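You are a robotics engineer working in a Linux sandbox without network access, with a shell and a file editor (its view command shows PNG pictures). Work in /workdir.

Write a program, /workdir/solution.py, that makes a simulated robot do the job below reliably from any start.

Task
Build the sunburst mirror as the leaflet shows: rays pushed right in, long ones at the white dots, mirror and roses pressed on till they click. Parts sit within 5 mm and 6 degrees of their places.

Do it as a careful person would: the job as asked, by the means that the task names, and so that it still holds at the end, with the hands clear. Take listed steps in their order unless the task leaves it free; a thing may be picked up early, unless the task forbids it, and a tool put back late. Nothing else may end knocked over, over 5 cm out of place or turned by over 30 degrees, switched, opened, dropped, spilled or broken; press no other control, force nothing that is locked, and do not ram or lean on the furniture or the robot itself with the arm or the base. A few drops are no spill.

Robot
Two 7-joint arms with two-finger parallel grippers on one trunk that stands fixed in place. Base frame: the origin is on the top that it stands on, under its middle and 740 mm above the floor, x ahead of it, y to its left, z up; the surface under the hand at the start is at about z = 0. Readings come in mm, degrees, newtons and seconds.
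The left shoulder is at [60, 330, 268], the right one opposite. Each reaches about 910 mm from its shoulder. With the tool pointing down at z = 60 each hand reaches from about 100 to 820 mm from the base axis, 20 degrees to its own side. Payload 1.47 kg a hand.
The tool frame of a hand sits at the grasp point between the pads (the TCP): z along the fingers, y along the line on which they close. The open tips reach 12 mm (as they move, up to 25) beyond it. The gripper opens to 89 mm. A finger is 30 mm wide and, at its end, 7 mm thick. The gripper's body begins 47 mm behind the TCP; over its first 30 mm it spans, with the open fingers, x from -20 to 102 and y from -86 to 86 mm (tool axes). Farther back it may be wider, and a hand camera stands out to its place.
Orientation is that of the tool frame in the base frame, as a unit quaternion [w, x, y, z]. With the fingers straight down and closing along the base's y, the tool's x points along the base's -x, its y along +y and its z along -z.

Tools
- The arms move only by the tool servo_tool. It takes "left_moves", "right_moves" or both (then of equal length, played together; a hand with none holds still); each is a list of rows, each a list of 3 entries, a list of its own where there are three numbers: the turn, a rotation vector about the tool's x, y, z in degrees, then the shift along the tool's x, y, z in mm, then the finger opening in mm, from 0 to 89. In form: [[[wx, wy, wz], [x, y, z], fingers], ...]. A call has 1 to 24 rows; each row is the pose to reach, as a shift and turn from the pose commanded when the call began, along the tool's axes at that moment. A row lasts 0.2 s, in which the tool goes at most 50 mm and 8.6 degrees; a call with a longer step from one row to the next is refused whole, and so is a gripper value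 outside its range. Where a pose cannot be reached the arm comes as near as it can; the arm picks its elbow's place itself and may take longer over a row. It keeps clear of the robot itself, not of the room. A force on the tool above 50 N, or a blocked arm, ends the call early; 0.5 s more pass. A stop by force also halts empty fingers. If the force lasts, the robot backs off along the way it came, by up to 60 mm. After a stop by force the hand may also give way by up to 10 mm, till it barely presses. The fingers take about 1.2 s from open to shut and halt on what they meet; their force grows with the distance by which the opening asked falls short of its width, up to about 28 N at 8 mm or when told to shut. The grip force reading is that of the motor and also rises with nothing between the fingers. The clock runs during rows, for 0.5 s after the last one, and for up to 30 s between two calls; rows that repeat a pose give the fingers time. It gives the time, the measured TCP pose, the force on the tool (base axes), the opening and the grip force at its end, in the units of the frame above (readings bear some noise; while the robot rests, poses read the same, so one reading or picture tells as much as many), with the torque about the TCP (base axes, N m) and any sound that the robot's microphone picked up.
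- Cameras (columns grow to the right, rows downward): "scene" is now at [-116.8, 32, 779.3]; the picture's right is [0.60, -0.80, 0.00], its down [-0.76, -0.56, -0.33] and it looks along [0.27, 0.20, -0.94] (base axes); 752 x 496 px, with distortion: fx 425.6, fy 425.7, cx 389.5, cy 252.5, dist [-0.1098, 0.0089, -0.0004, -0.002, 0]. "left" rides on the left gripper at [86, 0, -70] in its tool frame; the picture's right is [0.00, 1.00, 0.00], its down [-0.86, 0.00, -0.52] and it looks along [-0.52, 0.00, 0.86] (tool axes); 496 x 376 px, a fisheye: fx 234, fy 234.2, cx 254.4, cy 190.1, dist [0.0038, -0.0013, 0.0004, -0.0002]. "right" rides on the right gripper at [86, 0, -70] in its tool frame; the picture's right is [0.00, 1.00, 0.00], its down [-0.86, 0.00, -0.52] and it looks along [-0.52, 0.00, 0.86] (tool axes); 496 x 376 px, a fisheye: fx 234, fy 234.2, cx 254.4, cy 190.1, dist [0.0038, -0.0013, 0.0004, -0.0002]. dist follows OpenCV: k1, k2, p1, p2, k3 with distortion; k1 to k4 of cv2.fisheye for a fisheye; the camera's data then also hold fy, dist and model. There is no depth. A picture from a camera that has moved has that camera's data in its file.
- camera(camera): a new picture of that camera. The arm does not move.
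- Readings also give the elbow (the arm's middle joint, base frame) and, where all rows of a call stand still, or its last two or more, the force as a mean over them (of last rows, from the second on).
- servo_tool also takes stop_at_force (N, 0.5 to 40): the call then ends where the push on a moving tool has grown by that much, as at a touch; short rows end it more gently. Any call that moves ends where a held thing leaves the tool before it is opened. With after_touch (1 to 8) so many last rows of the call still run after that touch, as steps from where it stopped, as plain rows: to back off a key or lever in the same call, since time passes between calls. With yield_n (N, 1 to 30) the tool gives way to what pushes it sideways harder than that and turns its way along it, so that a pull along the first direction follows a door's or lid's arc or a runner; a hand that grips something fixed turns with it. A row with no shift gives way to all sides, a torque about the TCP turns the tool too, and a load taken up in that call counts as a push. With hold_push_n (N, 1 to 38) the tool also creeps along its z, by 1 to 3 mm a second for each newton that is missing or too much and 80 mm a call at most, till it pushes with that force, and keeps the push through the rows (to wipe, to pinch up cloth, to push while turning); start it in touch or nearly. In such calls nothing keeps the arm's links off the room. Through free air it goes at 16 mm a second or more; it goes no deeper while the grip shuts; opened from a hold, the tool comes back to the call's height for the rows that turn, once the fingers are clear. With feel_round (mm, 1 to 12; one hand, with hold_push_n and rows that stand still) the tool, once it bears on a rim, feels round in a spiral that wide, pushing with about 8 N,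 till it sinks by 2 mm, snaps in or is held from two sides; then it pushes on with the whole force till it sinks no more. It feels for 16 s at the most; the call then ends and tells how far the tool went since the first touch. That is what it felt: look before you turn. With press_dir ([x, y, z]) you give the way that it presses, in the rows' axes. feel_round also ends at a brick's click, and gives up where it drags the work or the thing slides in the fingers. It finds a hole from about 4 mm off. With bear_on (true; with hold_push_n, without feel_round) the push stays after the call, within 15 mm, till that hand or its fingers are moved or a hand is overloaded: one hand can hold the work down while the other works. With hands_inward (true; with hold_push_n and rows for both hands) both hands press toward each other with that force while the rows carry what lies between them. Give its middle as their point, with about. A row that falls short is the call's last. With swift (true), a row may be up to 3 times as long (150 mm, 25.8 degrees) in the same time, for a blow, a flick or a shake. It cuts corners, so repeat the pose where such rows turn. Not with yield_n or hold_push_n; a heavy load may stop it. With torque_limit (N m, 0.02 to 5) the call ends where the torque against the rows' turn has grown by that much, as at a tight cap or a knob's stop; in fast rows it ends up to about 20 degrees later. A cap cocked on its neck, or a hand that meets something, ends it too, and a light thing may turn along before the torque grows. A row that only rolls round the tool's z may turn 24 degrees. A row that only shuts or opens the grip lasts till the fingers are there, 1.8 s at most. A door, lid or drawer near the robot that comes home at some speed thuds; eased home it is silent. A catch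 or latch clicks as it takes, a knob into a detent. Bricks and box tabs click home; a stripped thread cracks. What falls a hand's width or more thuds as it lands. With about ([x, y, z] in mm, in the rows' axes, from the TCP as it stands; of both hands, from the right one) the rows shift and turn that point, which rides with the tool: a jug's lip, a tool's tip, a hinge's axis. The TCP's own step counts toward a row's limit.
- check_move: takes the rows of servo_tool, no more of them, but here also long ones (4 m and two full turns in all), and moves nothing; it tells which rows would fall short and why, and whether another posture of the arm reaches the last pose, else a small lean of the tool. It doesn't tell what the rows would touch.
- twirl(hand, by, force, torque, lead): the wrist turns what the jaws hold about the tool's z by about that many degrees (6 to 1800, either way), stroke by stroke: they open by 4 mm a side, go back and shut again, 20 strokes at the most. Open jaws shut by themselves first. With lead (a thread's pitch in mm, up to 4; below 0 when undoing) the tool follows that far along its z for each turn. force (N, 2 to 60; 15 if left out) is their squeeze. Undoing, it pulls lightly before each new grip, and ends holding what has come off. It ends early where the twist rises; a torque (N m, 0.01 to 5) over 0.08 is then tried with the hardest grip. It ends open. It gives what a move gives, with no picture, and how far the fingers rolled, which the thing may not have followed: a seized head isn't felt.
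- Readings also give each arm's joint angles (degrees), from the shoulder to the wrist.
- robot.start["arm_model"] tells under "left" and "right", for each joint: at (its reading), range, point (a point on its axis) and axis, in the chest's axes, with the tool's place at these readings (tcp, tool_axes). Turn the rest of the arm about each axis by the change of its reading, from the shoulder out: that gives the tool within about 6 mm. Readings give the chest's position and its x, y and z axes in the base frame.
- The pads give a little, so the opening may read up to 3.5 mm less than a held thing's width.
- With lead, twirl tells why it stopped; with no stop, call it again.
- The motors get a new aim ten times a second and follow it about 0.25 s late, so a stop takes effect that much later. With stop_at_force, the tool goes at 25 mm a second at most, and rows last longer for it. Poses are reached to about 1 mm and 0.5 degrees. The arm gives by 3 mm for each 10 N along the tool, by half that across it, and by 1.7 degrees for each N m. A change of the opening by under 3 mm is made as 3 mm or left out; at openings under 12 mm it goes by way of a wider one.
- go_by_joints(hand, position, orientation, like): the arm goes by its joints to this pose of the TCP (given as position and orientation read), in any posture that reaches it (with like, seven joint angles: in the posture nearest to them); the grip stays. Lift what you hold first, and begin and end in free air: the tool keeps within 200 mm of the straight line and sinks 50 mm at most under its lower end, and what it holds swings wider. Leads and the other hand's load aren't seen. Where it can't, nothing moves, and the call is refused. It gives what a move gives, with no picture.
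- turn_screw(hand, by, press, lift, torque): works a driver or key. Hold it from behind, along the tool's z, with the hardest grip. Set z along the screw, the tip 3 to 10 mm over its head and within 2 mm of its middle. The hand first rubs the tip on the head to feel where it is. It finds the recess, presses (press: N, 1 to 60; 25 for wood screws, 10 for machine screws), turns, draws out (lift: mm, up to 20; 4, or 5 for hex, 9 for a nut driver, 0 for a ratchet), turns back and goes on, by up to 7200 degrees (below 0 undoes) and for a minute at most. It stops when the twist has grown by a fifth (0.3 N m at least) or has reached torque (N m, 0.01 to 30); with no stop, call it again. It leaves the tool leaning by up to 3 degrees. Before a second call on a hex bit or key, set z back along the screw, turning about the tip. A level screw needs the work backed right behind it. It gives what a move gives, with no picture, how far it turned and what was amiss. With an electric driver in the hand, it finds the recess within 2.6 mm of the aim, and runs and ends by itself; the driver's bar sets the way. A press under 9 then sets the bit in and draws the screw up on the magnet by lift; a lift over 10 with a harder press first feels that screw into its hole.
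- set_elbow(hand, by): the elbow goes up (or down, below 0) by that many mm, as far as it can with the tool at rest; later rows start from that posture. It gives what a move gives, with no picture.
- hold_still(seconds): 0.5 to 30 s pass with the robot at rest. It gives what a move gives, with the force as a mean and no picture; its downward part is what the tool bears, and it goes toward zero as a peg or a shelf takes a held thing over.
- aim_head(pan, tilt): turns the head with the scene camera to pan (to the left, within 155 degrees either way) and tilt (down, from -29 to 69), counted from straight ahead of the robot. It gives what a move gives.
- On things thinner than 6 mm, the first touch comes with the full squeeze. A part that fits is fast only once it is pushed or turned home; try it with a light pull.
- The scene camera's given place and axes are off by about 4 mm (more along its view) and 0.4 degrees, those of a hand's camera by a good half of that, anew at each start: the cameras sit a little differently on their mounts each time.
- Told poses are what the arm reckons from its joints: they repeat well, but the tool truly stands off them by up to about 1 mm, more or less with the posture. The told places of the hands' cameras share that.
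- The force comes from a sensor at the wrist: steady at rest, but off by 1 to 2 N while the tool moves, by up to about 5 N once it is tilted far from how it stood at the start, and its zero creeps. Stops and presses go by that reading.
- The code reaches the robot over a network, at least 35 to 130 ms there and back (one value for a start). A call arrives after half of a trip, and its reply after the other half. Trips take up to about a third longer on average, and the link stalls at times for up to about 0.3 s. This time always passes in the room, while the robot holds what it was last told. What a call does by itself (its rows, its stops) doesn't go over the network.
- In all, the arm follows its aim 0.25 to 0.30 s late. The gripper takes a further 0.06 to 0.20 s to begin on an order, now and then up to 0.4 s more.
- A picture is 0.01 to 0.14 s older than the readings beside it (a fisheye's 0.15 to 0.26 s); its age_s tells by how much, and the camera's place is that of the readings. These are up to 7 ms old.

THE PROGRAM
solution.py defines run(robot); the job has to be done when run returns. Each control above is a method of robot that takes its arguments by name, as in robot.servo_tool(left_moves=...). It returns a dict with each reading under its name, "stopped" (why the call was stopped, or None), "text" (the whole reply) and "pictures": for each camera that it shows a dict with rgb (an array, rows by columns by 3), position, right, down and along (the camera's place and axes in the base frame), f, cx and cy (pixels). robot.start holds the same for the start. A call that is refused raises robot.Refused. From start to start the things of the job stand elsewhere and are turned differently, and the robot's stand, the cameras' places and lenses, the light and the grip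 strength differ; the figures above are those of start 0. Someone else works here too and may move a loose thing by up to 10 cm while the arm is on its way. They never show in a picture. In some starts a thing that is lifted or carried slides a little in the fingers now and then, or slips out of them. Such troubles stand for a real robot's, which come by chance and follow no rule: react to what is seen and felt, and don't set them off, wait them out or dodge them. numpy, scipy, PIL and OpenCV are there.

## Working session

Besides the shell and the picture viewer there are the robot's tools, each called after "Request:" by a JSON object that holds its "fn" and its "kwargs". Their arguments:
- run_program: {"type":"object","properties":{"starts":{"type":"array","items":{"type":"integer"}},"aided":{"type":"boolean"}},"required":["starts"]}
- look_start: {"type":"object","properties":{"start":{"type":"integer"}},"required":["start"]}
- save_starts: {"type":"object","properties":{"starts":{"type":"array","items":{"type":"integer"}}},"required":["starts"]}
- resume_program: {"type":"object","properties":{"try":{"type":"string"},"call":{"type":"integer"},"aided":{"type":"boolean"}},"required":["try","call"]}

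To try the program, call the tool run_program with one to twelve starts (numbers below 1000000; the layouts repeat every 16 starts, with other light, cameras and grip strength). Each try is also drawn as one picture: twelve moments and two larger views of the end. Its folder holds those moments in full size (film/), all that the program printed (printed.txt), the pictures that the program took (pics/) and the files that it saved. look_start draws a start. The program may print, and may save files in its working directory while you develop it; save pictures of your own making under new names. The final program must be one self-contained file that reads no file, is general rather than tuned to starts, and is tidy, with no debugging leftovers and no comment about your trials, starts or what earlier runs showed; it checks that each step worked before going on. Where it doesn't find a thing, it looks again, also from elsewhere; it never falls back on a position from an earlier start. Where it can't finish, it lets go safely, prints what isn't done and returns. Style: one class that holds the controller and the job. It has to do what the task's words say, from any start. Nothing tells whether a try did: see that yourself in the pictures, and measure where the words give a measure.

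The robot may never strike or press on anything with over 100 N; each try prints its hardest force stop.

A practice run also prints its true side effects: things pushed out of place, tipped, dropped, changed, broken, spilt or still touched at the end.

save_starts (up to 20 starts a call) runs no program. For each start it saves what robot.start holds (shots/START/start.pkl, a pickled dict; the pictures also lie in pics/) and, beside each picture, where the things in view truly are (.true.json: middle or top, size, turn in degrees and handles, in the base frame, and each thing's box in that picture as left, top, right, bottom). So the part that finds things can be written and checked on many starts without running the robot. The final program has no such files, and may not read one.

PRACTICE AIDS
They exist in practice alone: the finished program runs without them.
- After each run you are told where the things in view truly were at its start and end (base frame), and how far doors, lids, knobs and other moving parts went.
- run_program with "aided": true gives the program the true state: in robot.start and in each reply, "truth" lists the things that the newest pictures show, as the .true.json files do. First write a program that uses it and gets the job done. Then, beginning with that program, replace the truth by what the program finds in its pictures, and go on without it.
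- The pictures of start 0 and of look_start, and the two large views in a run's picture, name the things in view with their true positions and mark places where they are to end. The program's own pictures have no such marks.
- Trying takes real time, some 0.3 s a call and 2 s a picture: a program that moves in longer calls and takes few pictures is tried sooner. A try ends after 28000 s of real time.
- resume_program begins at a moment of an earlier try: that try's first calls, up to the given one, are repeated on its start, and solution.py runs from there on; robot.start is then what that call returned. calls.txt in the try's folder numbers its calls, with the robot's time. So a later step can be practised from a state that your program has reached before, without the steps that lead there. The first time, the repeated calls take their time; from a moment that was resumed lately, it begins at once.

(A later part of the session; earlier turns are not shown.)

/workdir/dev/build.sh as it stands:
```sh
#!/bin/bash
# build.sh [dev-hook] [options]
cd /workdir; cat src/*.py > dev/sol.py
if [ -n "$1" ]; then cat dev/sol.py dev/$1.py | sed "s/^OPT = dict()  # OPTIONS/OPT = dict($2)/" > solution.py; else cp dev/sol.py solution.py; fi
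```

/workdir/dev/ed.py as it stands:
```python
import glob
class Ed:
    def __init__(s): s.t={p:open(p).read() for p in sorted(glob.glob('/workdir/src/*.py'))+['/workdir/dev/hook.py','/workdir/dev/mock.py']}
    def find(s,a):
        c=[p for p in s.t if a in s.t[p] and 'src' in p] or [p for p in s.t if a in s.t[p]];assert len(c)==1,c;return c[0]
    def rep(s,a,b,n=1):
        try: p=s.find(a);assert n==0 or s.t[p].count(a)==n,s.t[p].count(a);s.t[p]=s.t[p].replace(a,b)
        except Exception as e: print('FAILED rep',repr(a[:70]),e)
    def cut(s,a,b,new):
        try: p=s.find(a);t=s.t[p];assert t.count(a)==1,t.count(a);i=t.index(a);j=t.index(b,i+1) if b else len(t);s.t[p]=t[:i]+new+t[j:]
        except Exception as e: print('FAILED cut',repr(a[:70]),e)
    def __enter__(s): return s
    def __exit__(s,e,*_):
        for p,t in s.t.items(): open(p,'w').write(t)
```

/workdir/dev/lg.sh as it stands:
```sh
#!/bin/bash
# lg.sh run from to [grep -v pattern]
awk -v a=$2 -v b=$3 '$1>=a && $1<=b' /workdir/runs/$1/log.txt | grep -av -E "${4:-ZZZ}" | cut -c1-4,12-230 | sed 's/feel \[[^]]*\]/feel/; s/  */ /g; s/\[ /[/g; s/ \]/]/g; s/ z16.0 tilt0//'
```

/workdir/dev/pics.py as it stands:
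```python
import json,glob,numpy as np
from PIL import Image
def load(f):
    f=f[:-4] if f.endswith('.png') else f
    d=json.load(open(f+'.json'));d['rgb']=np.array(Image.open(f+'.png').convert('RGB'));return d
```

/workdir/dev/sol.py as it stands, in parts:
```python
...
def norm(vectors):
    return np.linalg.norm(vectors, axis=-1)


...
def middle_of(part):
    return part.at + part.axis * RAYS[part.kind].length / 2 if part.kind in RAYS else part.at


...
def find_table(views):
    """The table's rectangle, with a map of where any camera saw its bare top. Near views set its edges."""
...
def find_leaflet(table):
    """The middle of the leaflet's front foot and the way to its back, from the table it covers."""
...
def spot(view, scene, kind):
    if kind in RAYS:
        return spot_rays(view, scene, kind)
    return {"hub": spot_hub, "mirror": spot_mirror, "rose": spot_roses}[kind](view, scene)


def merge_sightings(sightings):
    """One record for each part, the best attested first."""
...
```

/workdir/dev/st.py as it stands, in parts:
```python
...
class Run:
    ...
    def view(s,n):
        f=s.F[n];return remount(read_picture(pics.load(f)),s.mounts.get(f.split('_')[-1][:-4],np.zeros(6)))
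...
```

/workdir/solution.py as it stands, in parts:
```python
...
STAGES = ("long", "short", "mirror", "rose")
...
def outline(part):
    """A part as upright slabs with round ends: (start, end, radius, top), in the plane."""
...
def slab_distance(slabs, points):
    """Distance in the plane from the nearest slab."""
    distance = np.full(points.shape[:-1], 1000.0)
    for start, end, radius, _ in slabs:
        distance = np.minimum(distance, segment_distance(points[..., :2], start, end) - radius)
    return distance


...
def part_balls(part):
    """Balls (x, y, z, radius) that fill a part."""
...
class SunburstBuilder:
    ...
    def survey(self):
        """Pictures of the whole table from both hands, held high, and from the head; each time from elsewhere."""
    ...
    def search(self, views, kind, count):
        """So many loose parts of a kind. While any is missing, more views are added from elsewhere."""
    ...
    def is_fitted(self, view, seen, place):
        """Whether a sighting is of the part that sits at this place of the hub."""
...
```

```bash
cd /workdir; cat dev/st.py; cat dev/sh.sh
```

```text
"""load(run, call) -> builder in the state of that moment, with a mock robot."""
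import sys,glob,re;sys.path.insert(0,'/workdir/dev')
from mock import *
def load(run,call):
    calls=sorted(int(re.findall(r'state(\d+)',f)[0]) for f in glob.glob(f'/workdir/runs/{run}/state*.pkl'));call=max(c for c in calls if c<=call)
    d=pickle.load(open(f'/workdir/runs/{run}/state{call}.pkl','rb'));w=pickle.load(open(f"/workdir/runs/{run}/world{d['world']}.pkl",'rb'))
    r=Rob();b=M(r);r.b=b;b.cnt=collections.Counter();b.log=[];b.s=run
    b.scene=Record(table=w[0],leaflet=w[1],tall=w[2],racks=d.pop('racks'));vars(b).update(d);[vars(p).setdefault("axis",UP) for p in b.loose];b.snap_to_racks()
    b.R={n:o for n,name,o in pickle.load(open(f'/workdir/runs/{run}/replies.pkl','rb'))}
    o=b.R[max(n for n in b.R if n<=call and 'left_joint angles' in b.R[n])]
    for h in HANDS: r.q[h]=np.array(o[h+'_joint angles'],float)
    b.state=r.rep();b.first=b.slabs();return b
def world(s):
    r=Rob();b=M(r);r.b=b;b.s=s;b.explore();b.cnt=collections.Counter();b.log=[];return b
def why(b,part,hands=HANDS,top=6):
    out=[];slabs=b.slabs(without=part)
    for h in hands:
        for st in grasp_styles(part):
            pose=grasp_pose(part,st)
            if pose is None: continue
            p,a=pose;op=KIT[part.kind].opening;g=finger_gap(slabs,p,a,op);q=inverse_kinematics(h,p,a)
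            if not len(q): continue
            c=b.clearances(h,q,arm_balls(h,max(op,44)));i=c.min(1).argmax()
            out.append((min(c[i].min(),g),h,(st.spin,st.pitch,st.roll,st.slide),round(g,1),c[i],q[i]))
    for o in sorted(out,key=lambda o:-o[0])[:top]: print(*o[1:])
import pics
class Run:
    def __init__(s,run):
        s.d=f'/workdir/runs/{run}';a=pickle.load(open(s.d+'/replies.pkl','rb'));s.R={n:o for n,_,o in a}
        fs=sorted((f for f in glob.glob(s.d+'/pics/*.png') if '/000_' not in f),key=lambda f:int(f.split('/')[-1].split('_')[0]))
        s.F=dict(zip([n for n,k,_ in a if k=='camera'],fs));s.L=[(int(l[:4]),l[12:].strip()) for l in open(s.d+'/log.txt',errors='ignore') if l[:4].strip().isdigit()]
        s.mounts=pickle.load(open(max(glob.glob(s.d+'/state*.pkl'),key=lambda f:int(re.findall(r'state(\d+)',f)[0])),'rb'))['mounts']
    def view(s,n):
        f=s.F[n];return remount(read_picture(pics.load(f)),s.mounts.get(f.split('_')[-1][:-4],np.zeros(6)))
    def hand(s,n): return s.F[n].split('_')[-1][:-4]
    def pose(s,n):
        h=s.hand(n);o=s.R[max(k for k in s.R if k<n and h+'_position' in s.R[k])];return np.array(o[h+'_position']),Rotation.from_quat(np.roll(o[h+'_orientation'],-1)).as_matrix()
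    def true(s,n,name,near): return min((t for t in s.R[n]['truth'] if name in t['name']),key=lambda t:norm(np.array(t['centre'])-near),default=None)
def vec(t): return np.array(t.strip('[]').replace(',',' ').split(),float)
def tile(ims,n):
    ims=ims+[np.zeros_like(ims[0])]*(-len(ims)%n);return np.vstack([np.hstack(ims[i:i+n]) for i in range(0,len(ims),n)])
#!/bin/bash
# sh.sh run from to : one-line summary
/workdir/dev/lg.sh $1 ${2:-0} ${3:-9999} 'feel|grip|posture|inhand|  part |sits|  hub|scene|inspect|touch|calib' | sed 's/REFUSED.*/REF/' | cut -c1-100 | sed 's/take /t /; s/ right / R /; s/ left / L /; s/\[[-0-9. ]*\] \[/[/; s/, /,/g; s/servo_tool None//; s/\[0,0,0,0\]//; s/ long/ l/; s/ short/ s/; s/\. / /g; s/\[0,60,120,180,240,300,30,90,150,210,270,330\]/all/' | tr '\n' ';' | sed 's/; */; /g; s/  */ /g'; echo
```

```bash
cd /workdir; cat > /tmp/s1.py <<'E'
import sys;sys.path.insert(0,'/workdir/dev')
from st import *
KN = {'hub': 'hub', 'long': 'long rosebud', 'short': 'short pearl', 'mirror': 'mirror', 'rose': 'paper rose'}
for run in sys.argv[1:]:
    R=Run(run);R.mounts={}
    ns=sorted(R.F)[:11];views=[R.view(n) for n in ns]
    table=find_table(views);scene=Record(table=table,leaflet=find_leaflet(table),racks={},tall=[])
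    T={}
    for n in ns:
        for t in R.R[n].get('truth',[]): T[(t['name'],tuple(np.round(np.array(t['centre'])/5)))]=t
    out=[]
    for kind,c in (('hub',1),('long',6),('short',6),('mirror',1),('rose',3)):
        ps=merge_sightings([s for v in views for s in spot(v,scene,kind)])
        tt=[np.array(t['centre']) for t in T.values() if KN[kind] in t['name'] and 'rack' not in t['name']]
        o=[]
        for i,p in enumerate(ps[:c+2]):
            e=min([norm((middle_of(p)-t)[:2]) for t in tt],default=-1)
            o.append(('|' if i==c else '')+f"{p.score:.1f}"+(f"!{e:.0f}" if e>12 else ''))
        out.append(kind[0]+':'+' '.join(o))
    print(run[4:],*out,flush=True)
E
(dev/py /tmp/s1.py 022_start16 022_start18 022_start19 022_start20 022_start21 022_start22 > /tmp/o1 2>&1 &  dev/py /tmp/s1.py 022_start25 022_start26 022_start28 022_start29 022_start30 022_start31 > /tmp/o2 2>&1; wait); cat /tmp/o1 /tmp/o2
```

```text
start16 h:3.0 l:2.9 2.5 2.3 2.3 2.3 2.1 s:2.5 2.4 2.0 1.6 1.4 1.3!576 |0.7 m:3.2 r:4.2!415 4.0 3.8
start18 h:1.1 l:2.9 2.9 2.5 1.6 1.5 1.3 s:2.7 2.6 2.6 2.6 2.4 2.4 m:2.8 r:4.8 4.2 4.2
start19 h:3.4 l:3.1 2.1 2.0 1.5 1.3 0.7 s:3.0 2.6 2.6 2.6 2.5 2.5 m:3.8 r:4.2 4.2 3.8!397
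start20 h:3.3 l:3.6 3.5 3.3 2.9 2.9 2.8 s:3.1 2.9 2.9 2.7 2.7 2.5 |0.2!21 m:3.4 r:3.2 2.8!444 1.8
start21 h:3.1 l:3.0 2.7 1.9 1.9 1.5 1.4 s:4.6!20 3.0 3.0 2.4 2.3 2.1 m:4.8 r:4.2 4.2 3.0!478
start22 h:3.0 l:3.4 3.3 3.3 3.2 2.9 2.8 s:3.1 3.0 2.9 2.7 2.7 2.5 |0.3!21 m:3.4 r:3.2 2.8 0.8
start25 h:2.8 l:2.6 2.2 2.0 1.3 1.1 0.6 s:1.7 1.3 0.8 0.7 0.5 0.4!667 |0.3 m:3.8 r:4.2 4.2 4.0!522
start26 h:2.0 l:3.7 3.6 2.9 2.8 2.7 1.7 s:3.0 2.8 2.6 2.5 2.4 2.2 m:3.8 r:4.8 4.2 3.2
start28 h:2.5 l:3.3 3.3 1.9 1.9 1.9 1.4 s:2.7 2.7 2.7 2.6 2.5 2.4 |0.4!736 m:3.8 r:4.2 3.4 3.2
start29 h:3.4 l:3.6 3.6 3.6 3.5 2.9 2.9 s:2.7 2.7 2.6 2.6 2.5 2.5 m:3.0 r:3.8 2.8 1.8
start30 h:2.9 l:3.5 3.5 3.5 3.4 2.9 2.8 s:2.4 2.4 2.4 2.3 1.8 1.7 m:3.0 r:2.8!406 2.2 1.8
start31 h:1.9 l:3.6 3.4 2.6 2.5 2.5 1.9 s:3.3 3.2 3.0 2.6 2.4 2.4 m:4.0 r:4.2 3.8 3.0!381
```

```bash
cd /workdir; cat > /tmp/e.py <<'E'
import sys;sys.path.insert(0,'/workdir/dev')
from ed import Ed
with Ed() as e:
    e.rep('''        self.loose = [part for kind in STAGES for part in self.search(
            views, kind, sum(place.kind == kind and not place.filled for place in self.places))]
''','''        for kind in STAGES:
            self.loose += self.search(views, kind, sum(place.kind == kind and not place.filled for place in self.places))
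''')
    e.rep('''        hubs = self.search(views, "hub", 1)
''','''        self.loose = []
        hubs = self.search(views, "hub", 1)
''')
    e.rep('''        while True:
            parts = merge_sightings([seen for view in views[:count * len(views)] for seen in spot(view, self.scene, kind)
                                     if not any(self.is_fitted(view, seen, place) for place in self.places)])
''','''        known = [slab for part in self.loose for slab in outline(part)]
        while count:
            parts = merge_sightings([seen for view in views for seen in spot(view, self.scene, kind)
                                     if np.median(slab_distance(known, part_balls(seen))) > 4
                                     and not any(self.is_fitted(view, seen, place) for place in self.places)])
''')
    e.rep('''            views += self.survey()
''','''            views += self.survey()
        return []
''')
E
python3 /tmp/e.py; cp -r src src_023; dev/build.sh hook "troubles=8,cap=3400"; python3 -c "import ast;ast.parse(open('solution.py').read())"
```

```text
(no output)
```

Request:
{"fn": "run_program", "kwargs": {"starts": [20,28,22,25,26,29,30,16,18,19,17,23], "aided": true}}

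```text
start 20: the program ran to its end; ended at 1123 s after 576 calls; force stops 0; side effects: none; picture: runs/023_start20/film.png
truly, at the start (base frame, mm): sunburst hub middle [221.0, 135.0, 16.0], turned -96.0 degrees; long rosebud ray middle [331.0, -55.0, 18.0], turned -82.0 degrees; long rosebud ray middle [291.0, -61.0, 18.0], turned -82.0 degrees; long rosebud ray middle [252.0, -67.0, 18.0], turned -82.0 degrees; long rosebud ray middle [212.0, -73.0, 18.0], turned -82.0 degrees; long rosebud ray middle [172.0, -79.0, 18.0], turned -82.0 degrees; long rosebud ray middle [133.0, -85.0, 18.0], turned -82.0 degrees; short pearl ray middle [315.0, 648.0, 18.0], turned 82.0 degrees; short pearl ray middle [276.0, 653.0, 18.0], turned 82.0 degrees; short pearl ray middle [236.0, 659.0, 18.0], turned 82.0 degrees; short pearl ray middle [196.0, 665.0, 18.0], turned 82.0 degrees; short pearl ray middle [157.0, 670.0, 18.0], turned 82.0 degrees; short pearl ray middle [117.0, 676.0, 18.0], turned 82.0 degrees; round gilt mirror middle [42.0, 455.0, 6.0], turned -167.0 degrees; pink paper rose middle [-18.0, 171.0, 15.0], turned -172.0 degrees; pink paper rose middle [36.0, 83.0, 15.0], turned 166.0 degrees
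truly, at the end (base frame, mm): sunburst hub middle [-62.0, 728.0, 16.0], turned 92.0 degrees; long rosebud ray middle [-168.0, 662.0, 11.0], turned -148.0 degrees; long rosebud ray middle [49.0, 669.0, 11.0], turned -28.0 degrees; long rosebud ray middle [-65.0, 853.0, 11.0], turned 91.0 degrees; long rosebud ray middle [46.0, 792.0, 11.0], turned 30.0 degrees; long rosebud ray middle [-172.0, 786.0, 11.0], turned 153.0 degrees; long rosebud ray middle [-58.0, 603.0, 11.0], turned -88.0 degrees; short pearl ray middle [276.0, 653.0, 18.0], turned 80.0 degrees; short pearl ray middle [237.0, 660.0, 18.0], turned 80.0 degrees; short pearl ray middle [198.0, 667.0, 18.0], turned 80.0 degrees; short pearl ray middle [246.0, 796.0, 6.0], turned 148.0 degrees; short pearl ray middle [149.0, 908.0, 6.0], turned 172.0 degrees; round gilt mirror middle [42.0, 455.0, 6.0], turned -167.0 degrees; pink paper rose middle [-18.0, 171.0, 15.0], turned -172.0 degrees; pink paper rose middle [36.0, 83.0, 15.0], turned 166.0 degrees; fern sprig middle [25.0, -854.0, 5.0], turned 90.0 degrees
Not fitted: short at 30 degrees, short at 90 degrees, short at 150 degrees, short at 210 degrees, short at 270 degrees, short at 330 degrees, mirror at 0 degrees, rose at 60 degrees, rose at 180 degrees, rose at 300 degrees.
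calls 576 real 2111 cpu 108

start 28: the program ran to its end; ended at 1741 s after 940 calls; force stops 0; side effects: none; picture: runs/023_start28/film.png
truly, at the start (base frame, mm): sunburst hub middle [159.0, -71.0, 16.0], turned -108.0 degrees; long rosebud ray middle [53.0, 160.0, 18.0], turned 99.0 degrees; long rosebud ray middle [93.0, 165.0, 18.0], turned 99.0 degrees; long rosebud ray middle [132.0, 171.0, 18.0], turned 99.0 degrees; long rosebud ray middle [172.0, 177.0, 18.0], turned 99.0 degrees; long rosebud ray middle [211.0, 183.0, 18.0], turned 99.0 degrees; long rosebud ray middle [251.0, 189.0, 18.0], turned 99.0 degrees; short pearl ray middle [96.0, -530.0, 18.0], turned -94.0 degrees; short pearl ray middle [136.0, -532.0, 18.0], turned -94.0 degrees; short pearl ray middle [176.0, -535.0, 18.0], turned -94.0 degrees; short pearl ray middle [216.0, -538.0, 18.0], turned -94.0 degrees; short pearl ray middle [256.0, -540.0, 18.0], turned -94.0 degrees; short pearl ray middle [296.0, -543.0, 18.0], turned -94.0 degrees; round gilt mirror middle [230.0, -375.0, 6.0], turned 101.0 degrees; pink paper rose middle [280.0, -6.0, 15.0], turned -23.0 degrees; pink paper rose middle [363.0, 87.0, 15.0], turned -148.0 degrees
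truly, at the end (base frame, mm): sunburst hub middle [414.0, 305.0, 16.0], turned -46.0 degrees; long rosebud ray middle [502.0, 214.0, 11.0], turned -46.0 degrees; long rosebud ray middle [380.0, 185.0, 11.0], turned -106.0 degrees; long rosebud ray middle [293.0, 276.0, 11.0], turned -167.0 degrees; long rosebud ray middle [328.0, 396.0, 11.0], turned 134.0 degrees; long rosebud ray middle [449.0, 426.0, 11.0], turned 74.0 degrees; long rosebud ray middle [537.0, 334.0, 11.0], turned 13.0 degrees; short pearl ray middle [510.0, 279.0, 10.0], turned -15.0 degrees; short pearl ray middle [439.0, 210.0, 10.0], turned -75.0 degrees; short pearl ray middle [320.0, 333.0, 11.0], turned 162.0 degrees; short pearl ray middle [390.0, 399.0, 10.0], turned 104.0 degrees; short pearl ray middle [484.0, 372.0, 11.0], turned 44.0 degrees; short pearl ray middle [345.0, 237.0, 10.0], turned -136.0 degrees; round gilt mirror middle [414.0, 305.0, 28.0], turned 116.0 degrees; pink paper rose middle [428.0, 352.0, 37.0], turned 53.0 degrees; pink paper rose middle [367.0, 293.0, 37.0], turned 166.0 degrees
The sunburst mirror is built.
calls 940 real 3268 cpu 135

start 22: the program ran to its end; ended at 1238 s after 675 calls; force stops 0; side effects: none; picture: runs/023_start22/film.png
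truly, at the start (base frame, mm): sunburst hub middle [208.0, 239.0, 16.0], turned -115.0 degrees; long rosebud ray middle [337.0, 1.0, 18.0], turned -75.0 degrees; long rosebud ray middle [299.0, -9.0, 18.0], turned -75.0 degrees; long rosebud ray middle [260.0, -20.0, 18.0], turned -75.0 degrees; long rosebud ray middle [221.0, -30.0, 18.0], turned -75.0 degrees; long rosebud ray middle [183.0, -41.0, 18.0], turned -75.0 degrees; long rosebud ray middle [144.0, -51.0, 18.0], turned -75.0 degrees; short pearl ray middle [284.0, 607.0, 18.0], turned 83.0 degrees; short pearl ray middle [244.0, 613.0, 18.0], turned 83.0 degrees; short pearl ray middle [204.0, 618.0, 18.0], turned 83.0 degrees; short pearl ray middle [165.0, 623.0, 18.0], turned 83.0 degrees; short pearl ray middle [125.0, 628.0, 18.0], turned 83.0 degrees; short pearl ray middle [85.0, 633.0, 18.0], turned 83.0 degrees; round gilt mirror middle [42.0, 444.0, 6.0], turned -87.0 degrees; pink paper rose middle [-37.0, 205.0, 15.0], turned -13.0 degrees; pink paper rose middle [28.0, 100.0, 15.0], turned 173.0 degrees
truly, at the end (base frame, mm): sunburst hub middle [-113.0, 692.0, 16.0], turned -154.0 degrees; long rosebud ray middle [-217.0, 767.0, 11.0], turned 143.0 degrees; long rosebud ray middle [-124.0, 566.0, 11.0], turned -95.0 degrees; long rosebud ray middle [0.0, 748.0, 11.0], turned 27.0 degrees; long rosebud ray middle [-103.0, 820.0, 11.0], turned 85.0 degrees; long rosebud ray middle [-226.0, 639.0, 11.0], turned -156.0 degrees; long rosebud ray middle [-10.0, 621.0, 11.0], turned -35.0 degrees; short pearl ray middle [283.0, 607.0, 18.0], turned 82.0 degrees; short pearl ray middle [243.0, 612.0, 18.0], turned 82.0 degrees; short pearl ray middle [204.0, 617.0, 18.0], turned 82.0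 degrees; short pearl ray middle [164.0, 623.0, 18.0], turned 82.0 degrees; short pearl ray middle [125.0, 628.0, 18.0], turned 82.0 degrees; short pearl ray middle [-157.0, 784.0, 10.0], turned 115.0 degrees; round gilt mirror middle [42.0, 444.0, 6.0], turned -87.0 degrees; pink paper rose middle [-37.0, 205.0, 15.0], turned -13.0 degrees; pink paper rose middle [28.0, 100.0, 15.0], turned 173.0 degrees
Looking again: a part (hub) slipped out of the fingers.
Looking again: a part (hub) slipped out of the fingers.
Looking again: the place for a part (long) is out of reach.
Looking again: the place for a part (long) is out of reach.
Looking again: the place for a part (long) is out of reach.
Looking again: the place for a part (long) is out of reach.
Looking again: the place for a part (long) is out of reach.
Looking again: the place for a part (long) is out of reach.
Not fitted: long at 60 degrees, long at 120 degrees, short at 30 degrees, short at 90 degrees, short at 150 degrees, short at 210 degrees, short at 270 degrees, short at 330 degrees, mirror at 0 degrees, rose at 60 degrees, rose at 180 degrees, rose at 300 degrees.
calls 675 real 2656 cpu 176

start 25: the program ran to its end; ended at 1918 s after 1066 calls; force stops 0; side effects: none; picture: runs/023_start25/film.png
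truly, at the start (base frame, mm): sunburst hub middle [188.0, -155.0, 16.0], turned 21.0 degrees; long rosebud ray middle [-29.0, 163.0, 18.0], turned 99.0 degrees; long rosebud ray middle [10.0, 169.0, 18.0], turned 99.0 degrees; long rosebud ray middle [50.0, 175.0, 18.0], turned 99.0 degrees; long rosebud ray middle [89.0, 181.0, 18.0], turned 99.0 degrees; long rosebud ray middle [129.0, 188.0, 18.0], turned 99.0 degrees; long rosebud ray middle [168.0, 194.0, 18.0], turned 99.0 degrees; short pearl ray middle [64.0, -475.0, 18.0], turned -87.0 degrees; short pearl ray middle [104.0, -473.0, 18.0], turned -87.0 degrees; short pearl ray middle [144.0, -472.0, 18.0], turned -87.0 degrees; short pearl ray middle [184.0, -470.0, 18.0], turned -87.0 degrees; short pearl ray middle [224.0, -468.0, 18.0], turned -87.0 degrees; short pearl ray middle [264.0, -466.0, 18.0], turned -87.0 degrees; round gilt mirror middle [285.0, -344.0, 6.0], turned 142.0 degrees; pink paper rose middle [344.0, -36.0, 15.0], turned -65.0 degrees; pink paper rose middle [238.0, 145.0, 15.0], turned 179.0 degrees
truly, at the end (base frame, mm): sunburst hub middle [368.0, 257.0, 16.0], turned 46.0 degrees; long rosebud ray middle [490.0, 227.0, 11.0], turned -14.0 degrees; long rosebud ray middle [283.0, 165.0, 11.0], turned -132.0 degrees; long rosebud ray middle [404.0, 137.0, 11.0], turned -73.0 degrees; long rosebud ray middle [246.0, 286.0, 11.0], turned 168.0 degrees; long rosebud ray middle [453.0, 349.0, 11.0], turned 48.0 degrees; long rosebud ray middle [331.0, 377.0, 11.0], turned 108.0 degrees; short pearl ray middle [462.0, 286.0, 10.0], turned 18.0 degrees; short pearl ray middle [440.0, 189.0, 10.0], turned -42.0 degrees; short pearl ray middle [345.0, 163.0, 11.0], turned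 -104.0 degrees; short pearl ray middle [274.0, 230.0, 10.0], turned -164.0 degrees; short pearl ray middle [298.0, 325.0, 11.0], turned 136.0 degrees; short pearl ray middle [390.0, 352.0, 10.0], turned 78.0 degrees; round gilt mirror middle [368.0, 257.0, 28.0], turned 127.0 degrees; pink paper rose middle [320.0, 269.0, 37.0], turned 130.0 degrees; pink paper rose middle [402.0, 293.0, 37.0], turned 45.0 degrees
The sunburst mirror is built.
calls 1066 real 3269 cpu 152

start 26: the program ran to its end; ended at 944 s after 531 calls; force stops 0; side effects: none; picture: runs/023_start26/film.png
truly, at the start (base frame, mm): sunburst hub middle [74.0, -149.0, 16.0], turned -158.0 degrees; long rosebud ray middle [75.0, 103.0, 18.0], turned 96.0 degrees; long rosebud ray middle [114.0, 107.0, 18.0], turned 96.0 degrees; long rosebud ray middle [154.0, 112.0, 18.0], turned 96.0 degrees; long rosebud ray middle [194.0, 116.0, 18.0], turned 96.0 degrees; long rosebud ray middle [234.0, 121.0, 18.0], turned 96.0 degrees; long rosebud ray middle [273.0, 125.0, 18.0], turned 96.0 degrees; short pearl ray middle [9.0, -553.0, 18.0], turned -108.0 degrees; short pearl ray middle [47.0, -565.0, 18.0], turned -108.0 degrees; short pearl ray middle [86.0, -577.0, 18.0], turned -108.0 degrees; short pearl ray middle [124.0, -589.0, 18.0], turned -108.0 degrees; short pearl ray middle [162.0, -602.0, 18.0], turned -108.0 degrees; short pearl ray middle [200.0, -614.0, 18.0], turned -108.0 degrees; round gilt mirror middle [355.0, -389.0, 6.0], turned 78.0 degrees; pink paper rose middle [221.0, -137.0, 15.0], turned 120.0 degrees; pink paper rose middle [282.0, -16.0, 15.0], turned -81.0 degrees
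truly, at the end (base frame, mm): sunburst hub middle [387.0, -529.0, 16.0], turned 42.0 degrees; long rosebud ray middle [77.0, 102.0, 18.0], turned 97.0 degrees; long rosebud ray middle [117.0, 107.0, 18.0], turned 97.0 degrees; long rosebud ray middle [156.0, 112.0, 18.0], turned 97.0 degrees; long rosebud ray middle [362.0, -407.0, 11.0], turned 102.0 degrees; long rosebud ray middle [480.0, -446.0, 11.0], turned 42.0 degrees; long rosebud ray middle [268.0, -491.0, 11.0], turned 162.0 degrees; short pearl ray middle [11.0, -556.0, 18.0], turned -107.0 degrees; short pearl ray middle [50.0, -567.0, 18.0], turned -107.0 degrees; short pearl ray middle [88.0, -579.0, 18.0], turned -107.0 degrees; short pearl ray middle [126.0, -591.0, 18.0], turned -107.0 degrees; short pearl ray middle [164.0, -603.0, 18.0], turned -107.0 degrees; short pearl ray middle [244.0, -787.0, 6.0], turned -179.0 degrees; round gilt mirror middle [68.0, -739.0, 6.0], turned -69.0 degrees; pink paper rose middle [221.0, -137.0, 15.0], turned 120.0 degrees; pink paper rose middle [282.0, -16.0, 15.0], turned -81.0 degrees
Looking again: the hub doesn't hold what it should.
Looking again: a part (long) is not where it was.
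Looking again: a part (long) is not where it was.
Looking again: a part (long) is not where it was.
Looking again: a part (long) is not where it was.
Looking again: a part (long) is not where it was.
Looking again: a part (long) is not where it was.
Looking again: a part (long) is not where it was.
Not fitted: long at 120 degrees, long at 180 degrees, long at 240 degrees, long at 300 degrees, short at 30 degrees, short at 90 degrees, short at 150 degrees, short at 210 degrees, short at 270 degrees, short at 330 degrees, mirror at 0 degrees, rose at 0 degrees, rose at 120 degrees, rose at 240 degrees.
calls 531 real 1673 cpu 171

start 29: the program ran to its end; ended at 1836 s after 962 calls; force stops 0; side effects: sb rose1 is still touched; picture: runs/023_start29/film.png
truly, at the start (base frame, mm): sunburst hub middle [295.0, 155.0, 16.0], turned 66.0 degrees; long rosebud ray middle [341.0, -93.0, 18.0], turned -88.0 degrees; long rosebud ray middle [301.0, -95.0, 18.0], turned -88.0 degrees; long rosebud ray middle [261.0, -96.0, 18.0], turned -88.0 degrees; long rosebud ray middle [221.0, -98.0, 18.0], turned -88.0 degrees; long rosebud ray middle [181.0, -99.0, 18.0], turned -88.0 degrees; long rosebud ray middle [141.0, -100.0, 18.0], turned -88.0 degrees; short pearl ray middle [326.0, 669.0, 18.0], turned 115.0 degrees; short pearl ray middle [289.0, 652.0, 18.0], turned 115.0 degrees; short pearl ray middle [253.0, 636.0, 18.0], turned 115.0 degrees; short pearl ray middle [217.0, 619.0, 18.0], turned 115.0 degrees; short pearl ray middle [180.0, 602.0, 18.0], turned 115.0 degrees; short pearl ray middle [144.0, 586.0, 18.0], turned 115.0 degrees; round gilt mirror middle [79.0, 470.0, 6.0], turned -155.0 degrees; pink paper rose middle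 [78.0, 166.0, 15.0], turned -12.0 degrees; pink paper rose middle [6.0, 205.0, 15.0], turned 88.0 degrees
truly, at the end (base frame, mm): sunburst hub middle [250.0, 168.0, 16.0], turned 94.0 degrees; long rosebud ray middle [259.0, 41.0, 11.0], turned -86.0 degrees; long rosebud ray middle [147.0, 98.0, 11.0], turned -146.0 degrees; long rosebud ray middle [139.0, 223.0, 11.0], turned 153.0 degrees; long rosebud ray middle [355.0, 237.0, 11.0], turned 33.0 degrees; long rosebud ray middle [244.0, 293.0, 11.0], turned 92.0 degrees; long rosebud ray middle [364.0, 112.0, 11.0], turned -26.0 degrees; short pearl ray middle [209.0, 79.0, 10.0], turned -114.0 degrees; short pearl ray middle [294.0, 254.0, 10.0], turned 62.0 degrees; short pearl ray middle [197.0, 249.0, 10.0], turned 122.0 degrees; short pearl ray middle [153.0, 161.0, 11.0], turned -176.0 degrees; short pearl ray middle [305.0, 85.0, 11.0], turned -57.0 degrees; short pearl ray middle [348.0, 174.0, 10.0], turned 3.0 degrees; round gilt mirror middle [250.0, 168.0, 28.0], turned -31.0 degrees; pink paper rose middle [247.0, 216.0, 37.0], turned 51.0 degrees; pink paper rose middle [210.0, 140.0, 42.0], turned -179.0 degrees
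Looking again: a part (hub) slipped out of the fingers.
Looking again: a part (long) is not where it was.
Looking again: a part (long) slipped out of the fingers.
Traceback (most recent call last):
  File "solution.py", line 995, in move
    return self.drive(hand, points[-1], "servo_tool", **{f"{hand}_moves": rows + rows[-1:] * rest}, **options)
           ~~~~~~~~~~^^^^^^^^^^^^^^^^^^^^^^^^^^^^^^^^^^^^^^^^^^^^^^^^^^^^^^^^^^^^^^^^^^^^^^^^^^^^^^^^^^^^^^^^^
  File "solution.py", line 954, in drive
    self.state = getattr(self.robot, control)(**arguments)
                 ~~~~~~~~~~~~~~~~~~~~~~~~~~~~^^^^^^^^^^^^^
  File "solution.py", line 2027, in f
    if time.time() - T0 > OPT.get('cap', 2100): raise TimeoutError('cap')
                                                ^^^^^^^^^^^^^^^^^^^^^^^^^
TimeoutError: cap
calls 963 real 3402 cpu 157

start 30: the program ran to its end; ended at 1110 s after 601 calls; force stops 0; side effects: none; picture: runs/023_start30/film.png
truly, at the start (base frame, mm): sunburst hub middle [275.0, 287.0, 16.0], turned 20.0 degrees; long rosebud ray middle [365.0, -26.0, 18.0], turned -101.0 degrees; long rosebud ray middle [326.0, -18.0, 18.0], turned -101.0 degrees; long rosebud ray middle [287.0, -11.0, 18.0], turned -101.0 degrees; long rosebud ray middle [248.0, -3.0, 18.0], turned -101.0 degrees; long rosebud ray middle [208.0, 5.0, 18.0], turned -101.0 degrees; long rosebud ray middle [169.0, 13.0, 18.0], turned -101.0 degrees; short pearl ray middle [345.0, 536.0, 18.0], turned 101.0 degrees; short pearl ray middle [306.0, 529.0, 18.0], turned 101.0 degrees; short pearl ray middle [267.0, 521.0, 18.0], turned 101.0 degrees; short pearl ray middle [228.0, 513.0, 18.0], turned 101.0 degrees; short pearl ray middle [188.0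, 506.0, 18.0], turned 101.0 degrees; short pearl ray middle [149.0, 498.0, 18.0], turned 101.0 degrees; round gilt mirror middle [67.0, 429.0, 6.0], turned -28.0 degrees; pink paper rose middle [13.0, 198.0, 15.0], turned 53.0 degrees; pink paper rose middle [6.0, 110.0, 15.0], turned 104.0 degrees
truly, at the end (base frame, mm): sunburst hub middle [105.0, 723.0, 16.0], turned 144.0 degrees; long rosebud ray middle [93.0, 598.0, 11.0], turned -96.0 degrees; long rosebud ray middle [220.0, 773.0, 11.0], turned 24.0 degrees; long rosebud ray middle [121.0, 848.0, 11.0], turned 82.0 degrees; long rosebud ray middle [5.0, 799.0, 11.0], turned 142.0 degrees; long rosebud ray middle [-9.0, 673.0, 11.0], turned -157.0 degrees; long rosebud ray middle [208.0, 649.0, 11.0], turned -35.0 degrees; short pearl ray middle [67.0, 812.0, 10.0], turned 113.0 degrees; short pearl ray middle [9.0, 733.0, 10.0], turned 174.0 degrees; short pearl ray middle [48.0, 644.0, 11.0], turned -126.0 degrees; short pearl ray middle [146.0, 634.0, 10.0], turned -65.0 degrees; short pearl ray middle [164.0, 803.0, 10.0], turned 54.0 degrees; short pearl ray middle [202.0, 712.0, 11.0], turned -6.0 degrees; round gilt mirror middle [105.0, 723.0, 28.0], turned -3.0 degrees; pink paper rose middle [100.0, 674.0, 37.0], turned -164.0 degrees; pink paper rose middle [66.0, 752.0, 37.0], turned 128.0 degrees
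The sunburst mirror is built.
calls 601 real 2239 cpu 88

start 16: the program ran to its end; ended at 1648 s after 946 calls; force stops 0; side effects: sb rose0 is still touched; sb rose1 is still touched; picture: runs/023_start16/film.png
truly, at the start (base frame, mm): sunburst hub middle [214.0, 144.0, 16.0], turned 109.0 degrees; long rosebud ray middle [-37.0, 500.0, 18.0], turned 83.0 degrees; long rosebud ray middle [3.0, 495.0, 18.0], turned 83.0 degrees; long rosebud ray middle [42.0, 490.0, 18.0], turned 83.0 degrees; long rosebud ray middle [82.0, 485.0, 18.0], turned 83.0 degrees; long rosebud ray middle [122.0, 479.0, 18.0], turned 83.0 degrees; long rosebud ray middle [161.0, 474.0, 18.0], turned 83.0 degrees; short pearl ray middle [-26.0, -134.0, 18.0], turned -94.0 degrees; short pearl ray middle [14.0, -137.0, 18.0], turned -94.0 degrees; short pearl ray middle [54.0, -140.0, 18.0], turned -94.0 degrees; short pearl ray middle [94.0, -142.0, 18.0], turned -94.0 degrees; short pearl ray middle [134.0, -145.0, 18.0], turned -94.0 degrees; short pearl ray middle [173.0, -148.0, 18.0], turned -94.0 degrees; round gilt mirror middle [326.0, 4.0, 6.0], turned -79.0 degrees; pink paper rose middle [174.0, 307.0, 15.0], turned 54.0 degrees; pink paper rose middle [252.0, 427.0, 15.0], turned -115.0 degrees
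truly, at the end (base frame, mm): sunburst hub middle [351.0, 677.0, 16.0], turned -56.0 degrees; long rosebud ray middle [476.0, 683.0, 11.0], turned 2.0 degrees; long rosebud ray middle [408.0, 788.0, 11.0], turned 62.0 degrees; long rosebud ray middle [295.0, 565.0, 11.0], turned -117.0 degrees; long rosebud ray middle [419.0, 572.0, 11.0], turned -58.0 degrees; long rosebud ray middle [227.0, 670.0, 11.0], turned -178.0 degrees; long rosebud ray middle [283.0, 782.0, 11.0], turned 122.0 degrees; short pearl ray middle [439.0, 632.0, 10.0], turned -28.0 degrees; short pearl ray middle [357.0, 580.0, 10.0], turned -88.0 degrees; short pearl ray middle [270.0, 623.0, 10.0], turned -148.0 degrees; short pearl ray middle [263.0, 719.0, 11.0], turned 155.0 degrees; short pearl ray middle [432.0, 732.0, 11.0], turned 34.0 degrees; short pearl ray middle [346.0, 775.0, 10.0], turned 92.0 degrees; round gilt mirror middle [351.0, 677.0, 28.0], turned 165.0 degrees; pink paper rose middle [302.0, 675.0, 66.0], turned 84.0 degrees; pink paper rose middle [302.0, 673.0, 37.0], turned -46.0 degrees
Looking again: the left arm did not get there.
Looking again: the hub doesn't hold what it should.
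Looking again: the left arm did not get there.
Looking again: the place for a part (rose) is out of reach.
Traceback (most recent call last):
  File "solution.py", line 995, in move
    return self.drive(hand, points[-1], "servo_tool", **{f"{hand}_moves": rows + rows[-1:] * rest}, **options)
           ~~~~~~~~~~^^^^^^^^^^^^^^^^^^^^^^^^^^^^^^^^^^^^^^^^^^^^^^^^^^^^^^^^^^^^^^^^^^^^^^^^^^^^^^^^^^^^^^^^^
  File "solution.py", line 954, in drive
    self.state = getattr(self.robot, control)(**arguments)
                 ~~~~~~~~~~~~~~~~~~~~~~~~~~~~^^^^^^^^^^^^^
  File "solution.py", line 2027, in f
    if time.time() - T0 > OPT.get('cap', 2100): raise TimeoutError('cap')
                                                ^^^^^^^^^^^^^^^^^^^^^^^^^
TimeoutError: cap
calls 947 real 3403 cpu 146

start 18: the program ran to its end; ended at 1537 s after 828 calls; force stops 0; side effects: none; picture: runs/023_start18/film.png
truly, at the start (base frame, mm): sunburst hub middle [6.0, -155.0, 16.0], turned 25.0 degrees; long rosebud ray middle [24.0, 150.0, 18.0], turned 84.0 degrees; long rosebud ray middle [64.0, 146.0, 18.0], turned 84.0 degrees; long rosebud ray middle [104.0, 142.0, 18.0], turned 84.0 degrees; long rosebud ray middle [144.0, 138.0, 18.0], turned 84.0 degrees; long rosebud ray middle [184.0, 134.0, 18.0], turned 84.0 degrees; long rosebud ray middle [223.0, 130.0, 18.0], turned 84.0 degrees; short pearl ray middle [16.0, -472.0, 18.0], turned -119.0 degrees; short pearl ray middle [51.0, -491.0, 18.0], turned -119.0 degrees; short pearl ray middle [86.0, -511.0, 18.0], turned -119.0 degrees; short pearl ray middle [121.0, -530.0, 18.0], turned -119.0 degrees; short pearl ray middle [156.0, -549.0, 18.0], turned -119.0 degrees; short pearl ray middle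 [191.0, -568.0, 18.0], turned -119.0 degrees; round gilt mirror middle [185.0, -262.0, 6.0], turned 41.0 degrees; pink paper rose middle [279.0, -168.0, 15.0], turned -82.0 degrees; pink paper rose middle [265.0, -32.0, 15.0], turned 70.0 degrees
truly, at the end (base frame, mm): sunburst hub middle [361.0, 332.0, 16.0], turned 152.0 degrees; long rosebud ray middle [470.0, 272.0, 11.0], turned -29.0 degrees; long rosebud ray middle [366.0, 207.0, 11.0], turned -88.0 degrees; long rosebud ray middle [255.0, 265.0, 11.0], turned -148.0 degrees; long rosebud ray middle [248.0, 390.0, 11.0], turned 153.0 degrees; long rosebud ray middle [468.0, 397.0, 11.0], turned 31.0 degrees; long rosebud ray middle [355.0, 459.0, 11.0], turned 93.0 degrees; short pearl ray middle [458.0, 335.0, 11.0], turned 3.0 degrees; short pearl ray middle [412.0, 250.0, 10.0], turned -57.0 degrees; short pearl ray middle [315.0, 246.0, 11.0], turned -117.0 degrees; short pearl ray middle [263.0, 328.0, 10.0], turned -178.0 degrees; short pearl ray middle [307.0, 416.0, 10.0], turned 123.0 degrees; short pearl ray middle [406.0, 419.0, 10.0], turned 64.0 degrees; round gilt mirror middle [361.0, 332.0, 28.0], turned -49.0 degrees; pink paper rose middle [317.0, 355.0, 37.0], turned -170.0 degrees; pink paper rose middle [402.0, 358.0, 37.0], turned -136.0 degrees
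Looking again: the hub has moved.
The sunburst mirror is built.
calls 828 real 2961 cpu 133

start 19: the program ran to its end; ended at 1901 s after 1004 calls; force stops 1, the hardest at 50 N; side effects: none; picture: runs/023_start19/film.png
truly, at the start (base frame, mm): sunburst hub middle [245.0, -122.0, 16.0], turned -167.0 degrees; long rosebud ray middle [-19.0, 165.0, 18.0], turned 95.0 degrees; long rosebud ray middle [21.0, 169.0, 18.0], turned 95.0 degrees; long rosebud ray middle [61.0, 172.0, 18.0], turned 95.0 degrees; long rosebud ray middle [101.0, 175.0, 18.0], turned 95.0 degrees; long rosebud ray middle [141.0, 179.0, 18.0], turned 95.0 degrees; long rosebud ray middle [181.0, 182.0, 18.0], turned 95.0 degrees; short pearl ray middle [-51.0, -548.0, 18.0], turned -85.0 degrees; short pearl ray middle [-11.0, -545.0, 18.0], turned -85.0 degrees; short pearl ray middle [29.0, -541.0, 18.0], turned -85.0 degrees; short pearl ray middle [69.0, -538.0, 18.0], turned -85.0 degrees; short pearl ray middle [109.0, -534.0, 18.0], turned -85.0 degrees; short pearl ray middle [148.0, -531.0, 18.0], turned -85.0 degrees; round gilt mirror middle [231.0, -359.0, 6.0], turned 73.0 degrees; pink paper rose middle [237.0, 53.0, 15.0], turned -105.0 degrees; pink paper rose middle [282.0, 129.0, 15.0], turned -170.0 degrees
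truly, at the end (base frame, mm): sunburst hub middle [385.0, 278.0, 16.0], turned -121.0 degrees; long rosebud ray middle [444.0, 167.0, 11.0], turned -62.0 degrees; long rosebud ray middle [318.0, 172.0, 11.0], turned -123.0 degrees; long rosebud ray middle [260.0, 281.0, 11.0], turned 178.0 degrees; long rosebud ray middle [326.0, 387.0, 11.0], turned 118.0 degrees; long rosebud ray middle [510.0, 276.0, 11.0], turned 0.0 degrees; long rosebud ray middle [449.0, 386.0, 11.0], turned 60.0 degrees; short pearl ray middle [301.0, 327.0, 10.0], turned 150.0 degrees; short pearl ray middle [470.0, 325.0, 10.0], turned 30.0 degrees; short pearl ray middle [388.0, 375.0, 11.0], turned 88.0 degrees; short pearl ray middle [382.0, 180.0, 10.0], turned -93.0 degrees; short pearl ray middle [298.0, 230.0, 10.0], turned -152.0 degrees; short pearl ray middle [468.0, 227.0, 11.0], turned -31.0 degrees; round gilt mirror middle [385.0, 278.0, 28.0], turned -79.0 degrees; pink paper rose middle [361.0, 321.0, 37.0], turned -76.0 degrees; pink paper rose middle [434.0, 276.0, 37.0], turned -134.0 degrees
Looking again: the right arm did not get there.
Looking again: the hub doesn't hold what it should.
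The sunburst mirror is built.
calls 1004 real 3375 cpu 150

start 17: the program ran to its end; ended at 1893 s after 1000 calls; force stops 0; side effects: none; picture: runs/023_start17/film.png
truly, at the start (base frame, mm): sunburst hub middle [228.0, -376.0, 16.0], turned 30.0 degrees; long rosebud ray middle [297.0, -581.0, 18.0], turned -80.0 degrees; long rosebud ray middle [258.0, -588.0, 18.0], turned -80.0 degrees; long rosebud ray middle [218.0, -595.0, 18.0], turned -80.0 degrees; long rosebud ray middle [179.0, -602.0, 18.0], turned -80.0 degrees; long rosebud ray middle [140.0, -609.0, 18.0], turned -80.0 degrees; long rosebud ray middle [100.0, -616.0, 18.0], turned -80.0 degrees; short pearl ray middle [304.0, 106.0, 18.0], turned 115.0 degrees; short pearl ray middle [268.0, 89.0, 18.0], turned 115.0 degrees; short pearl ray middle [232.0, 72.0, 18.0], turned 115.0 degrees; short pearl ray middle [196.0, 55.0, 18.0], turned 115.0 degrees; short pearl ray middle [160.0, 38.0, 18.0], turned 115.0 degrees; short pearl ray middle [124.0, 21.0, 18.0], turned 115.0 degrees; round gilt mirror middle [89.0, -169.0, 6.0], turned -143.0 degrees; pink paper rose middle [-17.0, -418.0, 15.0], turned -33.0 degrees; pink paper rose middle [19.0, -527.0, 15.0], turned -3.0 degrees
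truly, at the end (base frame, mm): sunburst hub middle [-68.0, -779.0, 16.0], turned -39.0 degrees; long rosebud ray middle [30.0, -858.0, 11.0], turned -39.0 degrees; long rosebud ray middle [-163.0, -699.0, 11.0], turned 139.0 degrees; long rosebud ray middle [-185.0, -822.0, 11.0], turned -161.0 degrees; long rosebud ray middle [-88.0, -902.0, 11.0], turned -100.0 degrees; long rosebud ray middle [-47.0, -656.0, 11.0], turned 80.0 degrees; long rosebud ray middle [50.0, -734.0, 11.0], turned 21.0 degrees; short pearl ray middle [-164.0, -763.0, 11.0], turned 170.0 degrees; short pearl ray middle [-6.0, -704.0, 11.0], turned 51.0 degrees; short pearl ray middle [-101.0, -686.0, 10.0], turned 109.0 degrees; short pearl ray middle [-130.0, -854.0, 10.0], turned -130.0 degrees; short pearl ray middle [-33.0, -870.0, 10.0], turned -68.0 degrees; short pearl ray middle [30.0, -794.0, 10.0], turned -7.0 degrees; round gilt mirror middle [-68.0, -779.0, 28.0], turned -150.0 degrees; pink paper rose middle [-30.0, -811.0, 37.0], turned -101.0 degrees; pink paper rose middle [-60.0, -731.0, 37.0], turned 138.0 degrees
Looking again: a part (long) slipped out of the fingers.
Looking again: the fingers missed a part (long).
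Looking again: the fingers met something on their way down.
Looking again: a part (short) is not where it was.
Looking again: the fingers met something on their way down.
The sunburst mirror is built.
calls 1000 real 3393 cpu 179

start 23: the program ran to its end; ended at 1592 s after 885 calls; force stops 0; side effects: none; picture: runs/023_start23/film.png
truly, at the start (base frame, mm): sunburst hub middle [230.0, -306.0, 16.0], turned -172.0 degrees; long rosebud ray middle [331.0, -520.0, 18.0], turned -75.0 degrees; long rosebud ray middle [292.0, -531.0, 18.0], turned -75.0 degrees; long rosebud ray middle [253.0, -541.0, 18.0], turned -75.0 degrees; long rosebud ray middle [215.0, -552.0, 18.0], turned -75.0 degrees; long rosebud ray middle [176.0, -562.0, 18.0], turned -75.0 degrees; long rosebud ray middle [137.0, -572.0, 18.0], turned -75.0 degrees; short pearl ray middle [386.0, 42.0, 18.0], turned 105.0 degrees; short pearl ray middle [348.0, 32.0, 18.0], turned 105.0 degrees; short pearl ray middle [309.0, 21.0, 18.0], turned 105.0 degrees; short pearl ray middle [270.0, 11.0, 18.0], turned 105.0 degrees; short pearl ray middle [232.0, 1.0, 18.0], turned 105.0 degrees; short pearl ray middle [155.0, -18.0, 9.0], turned -167.0 degrees; round gilt mirror middle [14.0, -141.0, 6.0], turned -27.0 degrees; pink paper rose middle [-19.0, -416.0, 15.0], turned 60.0 degrees; pink paper rose middle [55.0, -576.0, 15.0], turned 128.0 degrees
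truly, at the end (base frame, mm): sunburst hub middle [-23.0, -739.0, 16.0], turned 79.0 degrees; long rosebud ray middle [-46.0, -861.0, 11.0], turned -100.0 degrees; long rosebud ray middle [-119.0, -656.0, 11.0], turned 139.0 degrees; long rosebud ray middle [73.0, -818.0, 11.0], turned -39.0 degrees; long rosebud ray middle [-142.0, -778.0, 11.0], turned -162.0 degrees; long rosebud ray middle [97.0, -696.0, 11.0], turned 20.0 degrees; long rosebud ray middle [-1.0, -616.0, 11.0], turned 80.0 degrees; short pearl ray middle [-87.0, -812.0, 10.0], turned -131.0 degrees; short pearl ray middle [40.0, -665.0, 10.0], turned 50.0 degrees; short pearl ray middle [-56.0, -646.0, 10.0], turned 109.0 degrees; short pearl ray middle [-119.0, -721.0, 11.0], turned 169.0 degrees; short pearl ray middle [8.0, -831.0, 11.0], turned -71.0 degrees; short pearl ray middle [74.0, -756.0, 10.0], turned -8.0 degrees; round gilt mirror middle [-23.0, -739.0, 28.0], turned 23.0 degrees; pink paper rose middle [14.0, -771.0, 37.0], turned -101.0 degrees; pink paper rose middle [-70.0, -755.0, 37.0], turned -3.0 degrees
The sunburst mirror is built.
calls 885 real 2998 cpu 116
```

```bash
cd /workdir; dev/sh.sh 023_start20 | cut -c1-3000; echo; dev/sh.sh 023_start22 | cut -c1-3500
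```

```text
 0 explore; 61 site [-60 708 0.] 33.0 765 11 [(300,array([-21.,-9.]),np.float64(0.0),22),(330,array([-2; 61 t s L 13; 69 lay s L [148 908 6.2] 6; 77 t s L 16; 85 lay s L [244 796 6.2] 5; 92 t rose L [120,-14,0,0] 25; 100 lay rose L [292 492 0.] 10; 106 SETHUB [-81 699.] 33.0; 106 t hub L [180,0,0,0] 25; 114 lay hub L [-81 699 0.] 8; 125 FIT l 300; 125 t l L 25; 127 REF; 157 FIT l 0; 157 t l L 19; 191 FIT l 60; 191 t l L [0,-15,0,0] 65; 222 FIT l 120; 222 t l L 41; 257 FIT l 180; 257 t l L 55; 285 PUSH l 180 3.2; 308 PUSH l 120 3.0; 326 SETHUB [-60 708.] 33.0; 326 t hub L 4; 343 PUSH l 60 4.8; 361 PUSH l 120 4.6; 378 FIT l 240; 378 t l L 86; 390 REF; 391 REF; 420 PUSH l 240 18.3; 440 PUSH l 300 8.7; 458 PUSH l 180 5.6; 481 PUSH l 240 3.6; 508 PUSH l 300 3.4; 516 PUSH l 300 3.3; 524 PUSH l 300 3.7; 532 PUSH l 300 3.3; 540 PUSH l 300 3.5; 548 PUSH l 300 4.4; 556 PUSH l 300 3.7; 564 PUSH l 300 3.5; 572 PUSH l 300 3.6; 

 0 explore; 69 site [-94 694 0.] 22.0 679 14 [(240,array([0.,33.]),np.float64(0.0),22),(90,array([15.,; 69 t s L 16; 77 lay s L [228 812 6.2] 5; 85 SETHUB [-94 727.] 22.0; 85 t hub L 44; 94 lay hub L [-94 727 0.] 35; 96 !! go_by_joints stopped (left hand): the held thing L the tool; the commanded pose is now the; 96 TROUBLE a part (hub) slipped out of the fingers; 96 explore; 126 SETHUB [-94 727.] 22.0; 126 t hub L [180,0,0,0] 19; 134 lay hub L [-94 727 0.] 8; 137 !! go_by_joints stopped (left hand): the held thing L the tool; the commanded pose is now th; 137 TROUBLE a part (hub) slipped out of the fingers; 137 explore; 170 SETHUB [-94 727.] 22.0; 170 t hub L [180,0,0,0] 12; 178 lay hub L [-94 727 0.] 6; 189 FIT l 240; 189 t l L 35; 219 SETHUB [-94 694.] 22.0; 219 t hub L [30,0,0,0] 5; 234 FIT l 0; 234 t l L 14; 261 FIT l 60; 261 t l L 37; 291 FIT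 l 120; 291 TROUBLE the place for a part (long) is out of reach; 291 explore; 323 FIT l 120; 323 TROUBLE the place for a part (long) is out of reach; 323 explore; 350 FIT l 120; 350 TROUBLE the place for a part (long) is out of reach; 350 explore; 382 FIT l 120; 382 TROUBLE the place for a part (long) is out of reach; 382 explore; 415 FIT l 120; 415 t l L [0,-15,0,0] 87; 447 FIT l 180; 447 t l L 41; 459 REF; 481 FIT l 300; 481 t l L 48; 526 SETHUB [-79 691.] 18.0; 526 t hub L [150,0,0,0] 8; 548 FIT s 90; 548 t s L [0,-15,0,0] 51; 552 t s L [0,-15,0,0] 45; 578 SETHUB [-112 691.] 26.0; 578 t hub L 4; 598 PUSH l 60 3.6; 601 TROUBLE the place for a part (long) is out of reach; 601 explore; 634 PUSH l 60 3.8; 637 TROUBLE the place for a part (long) is out of reach; 637 explore; 670 PUSH l 60 3.7; 673 TROUBLE the place for a part (long) is out of reach; 
```

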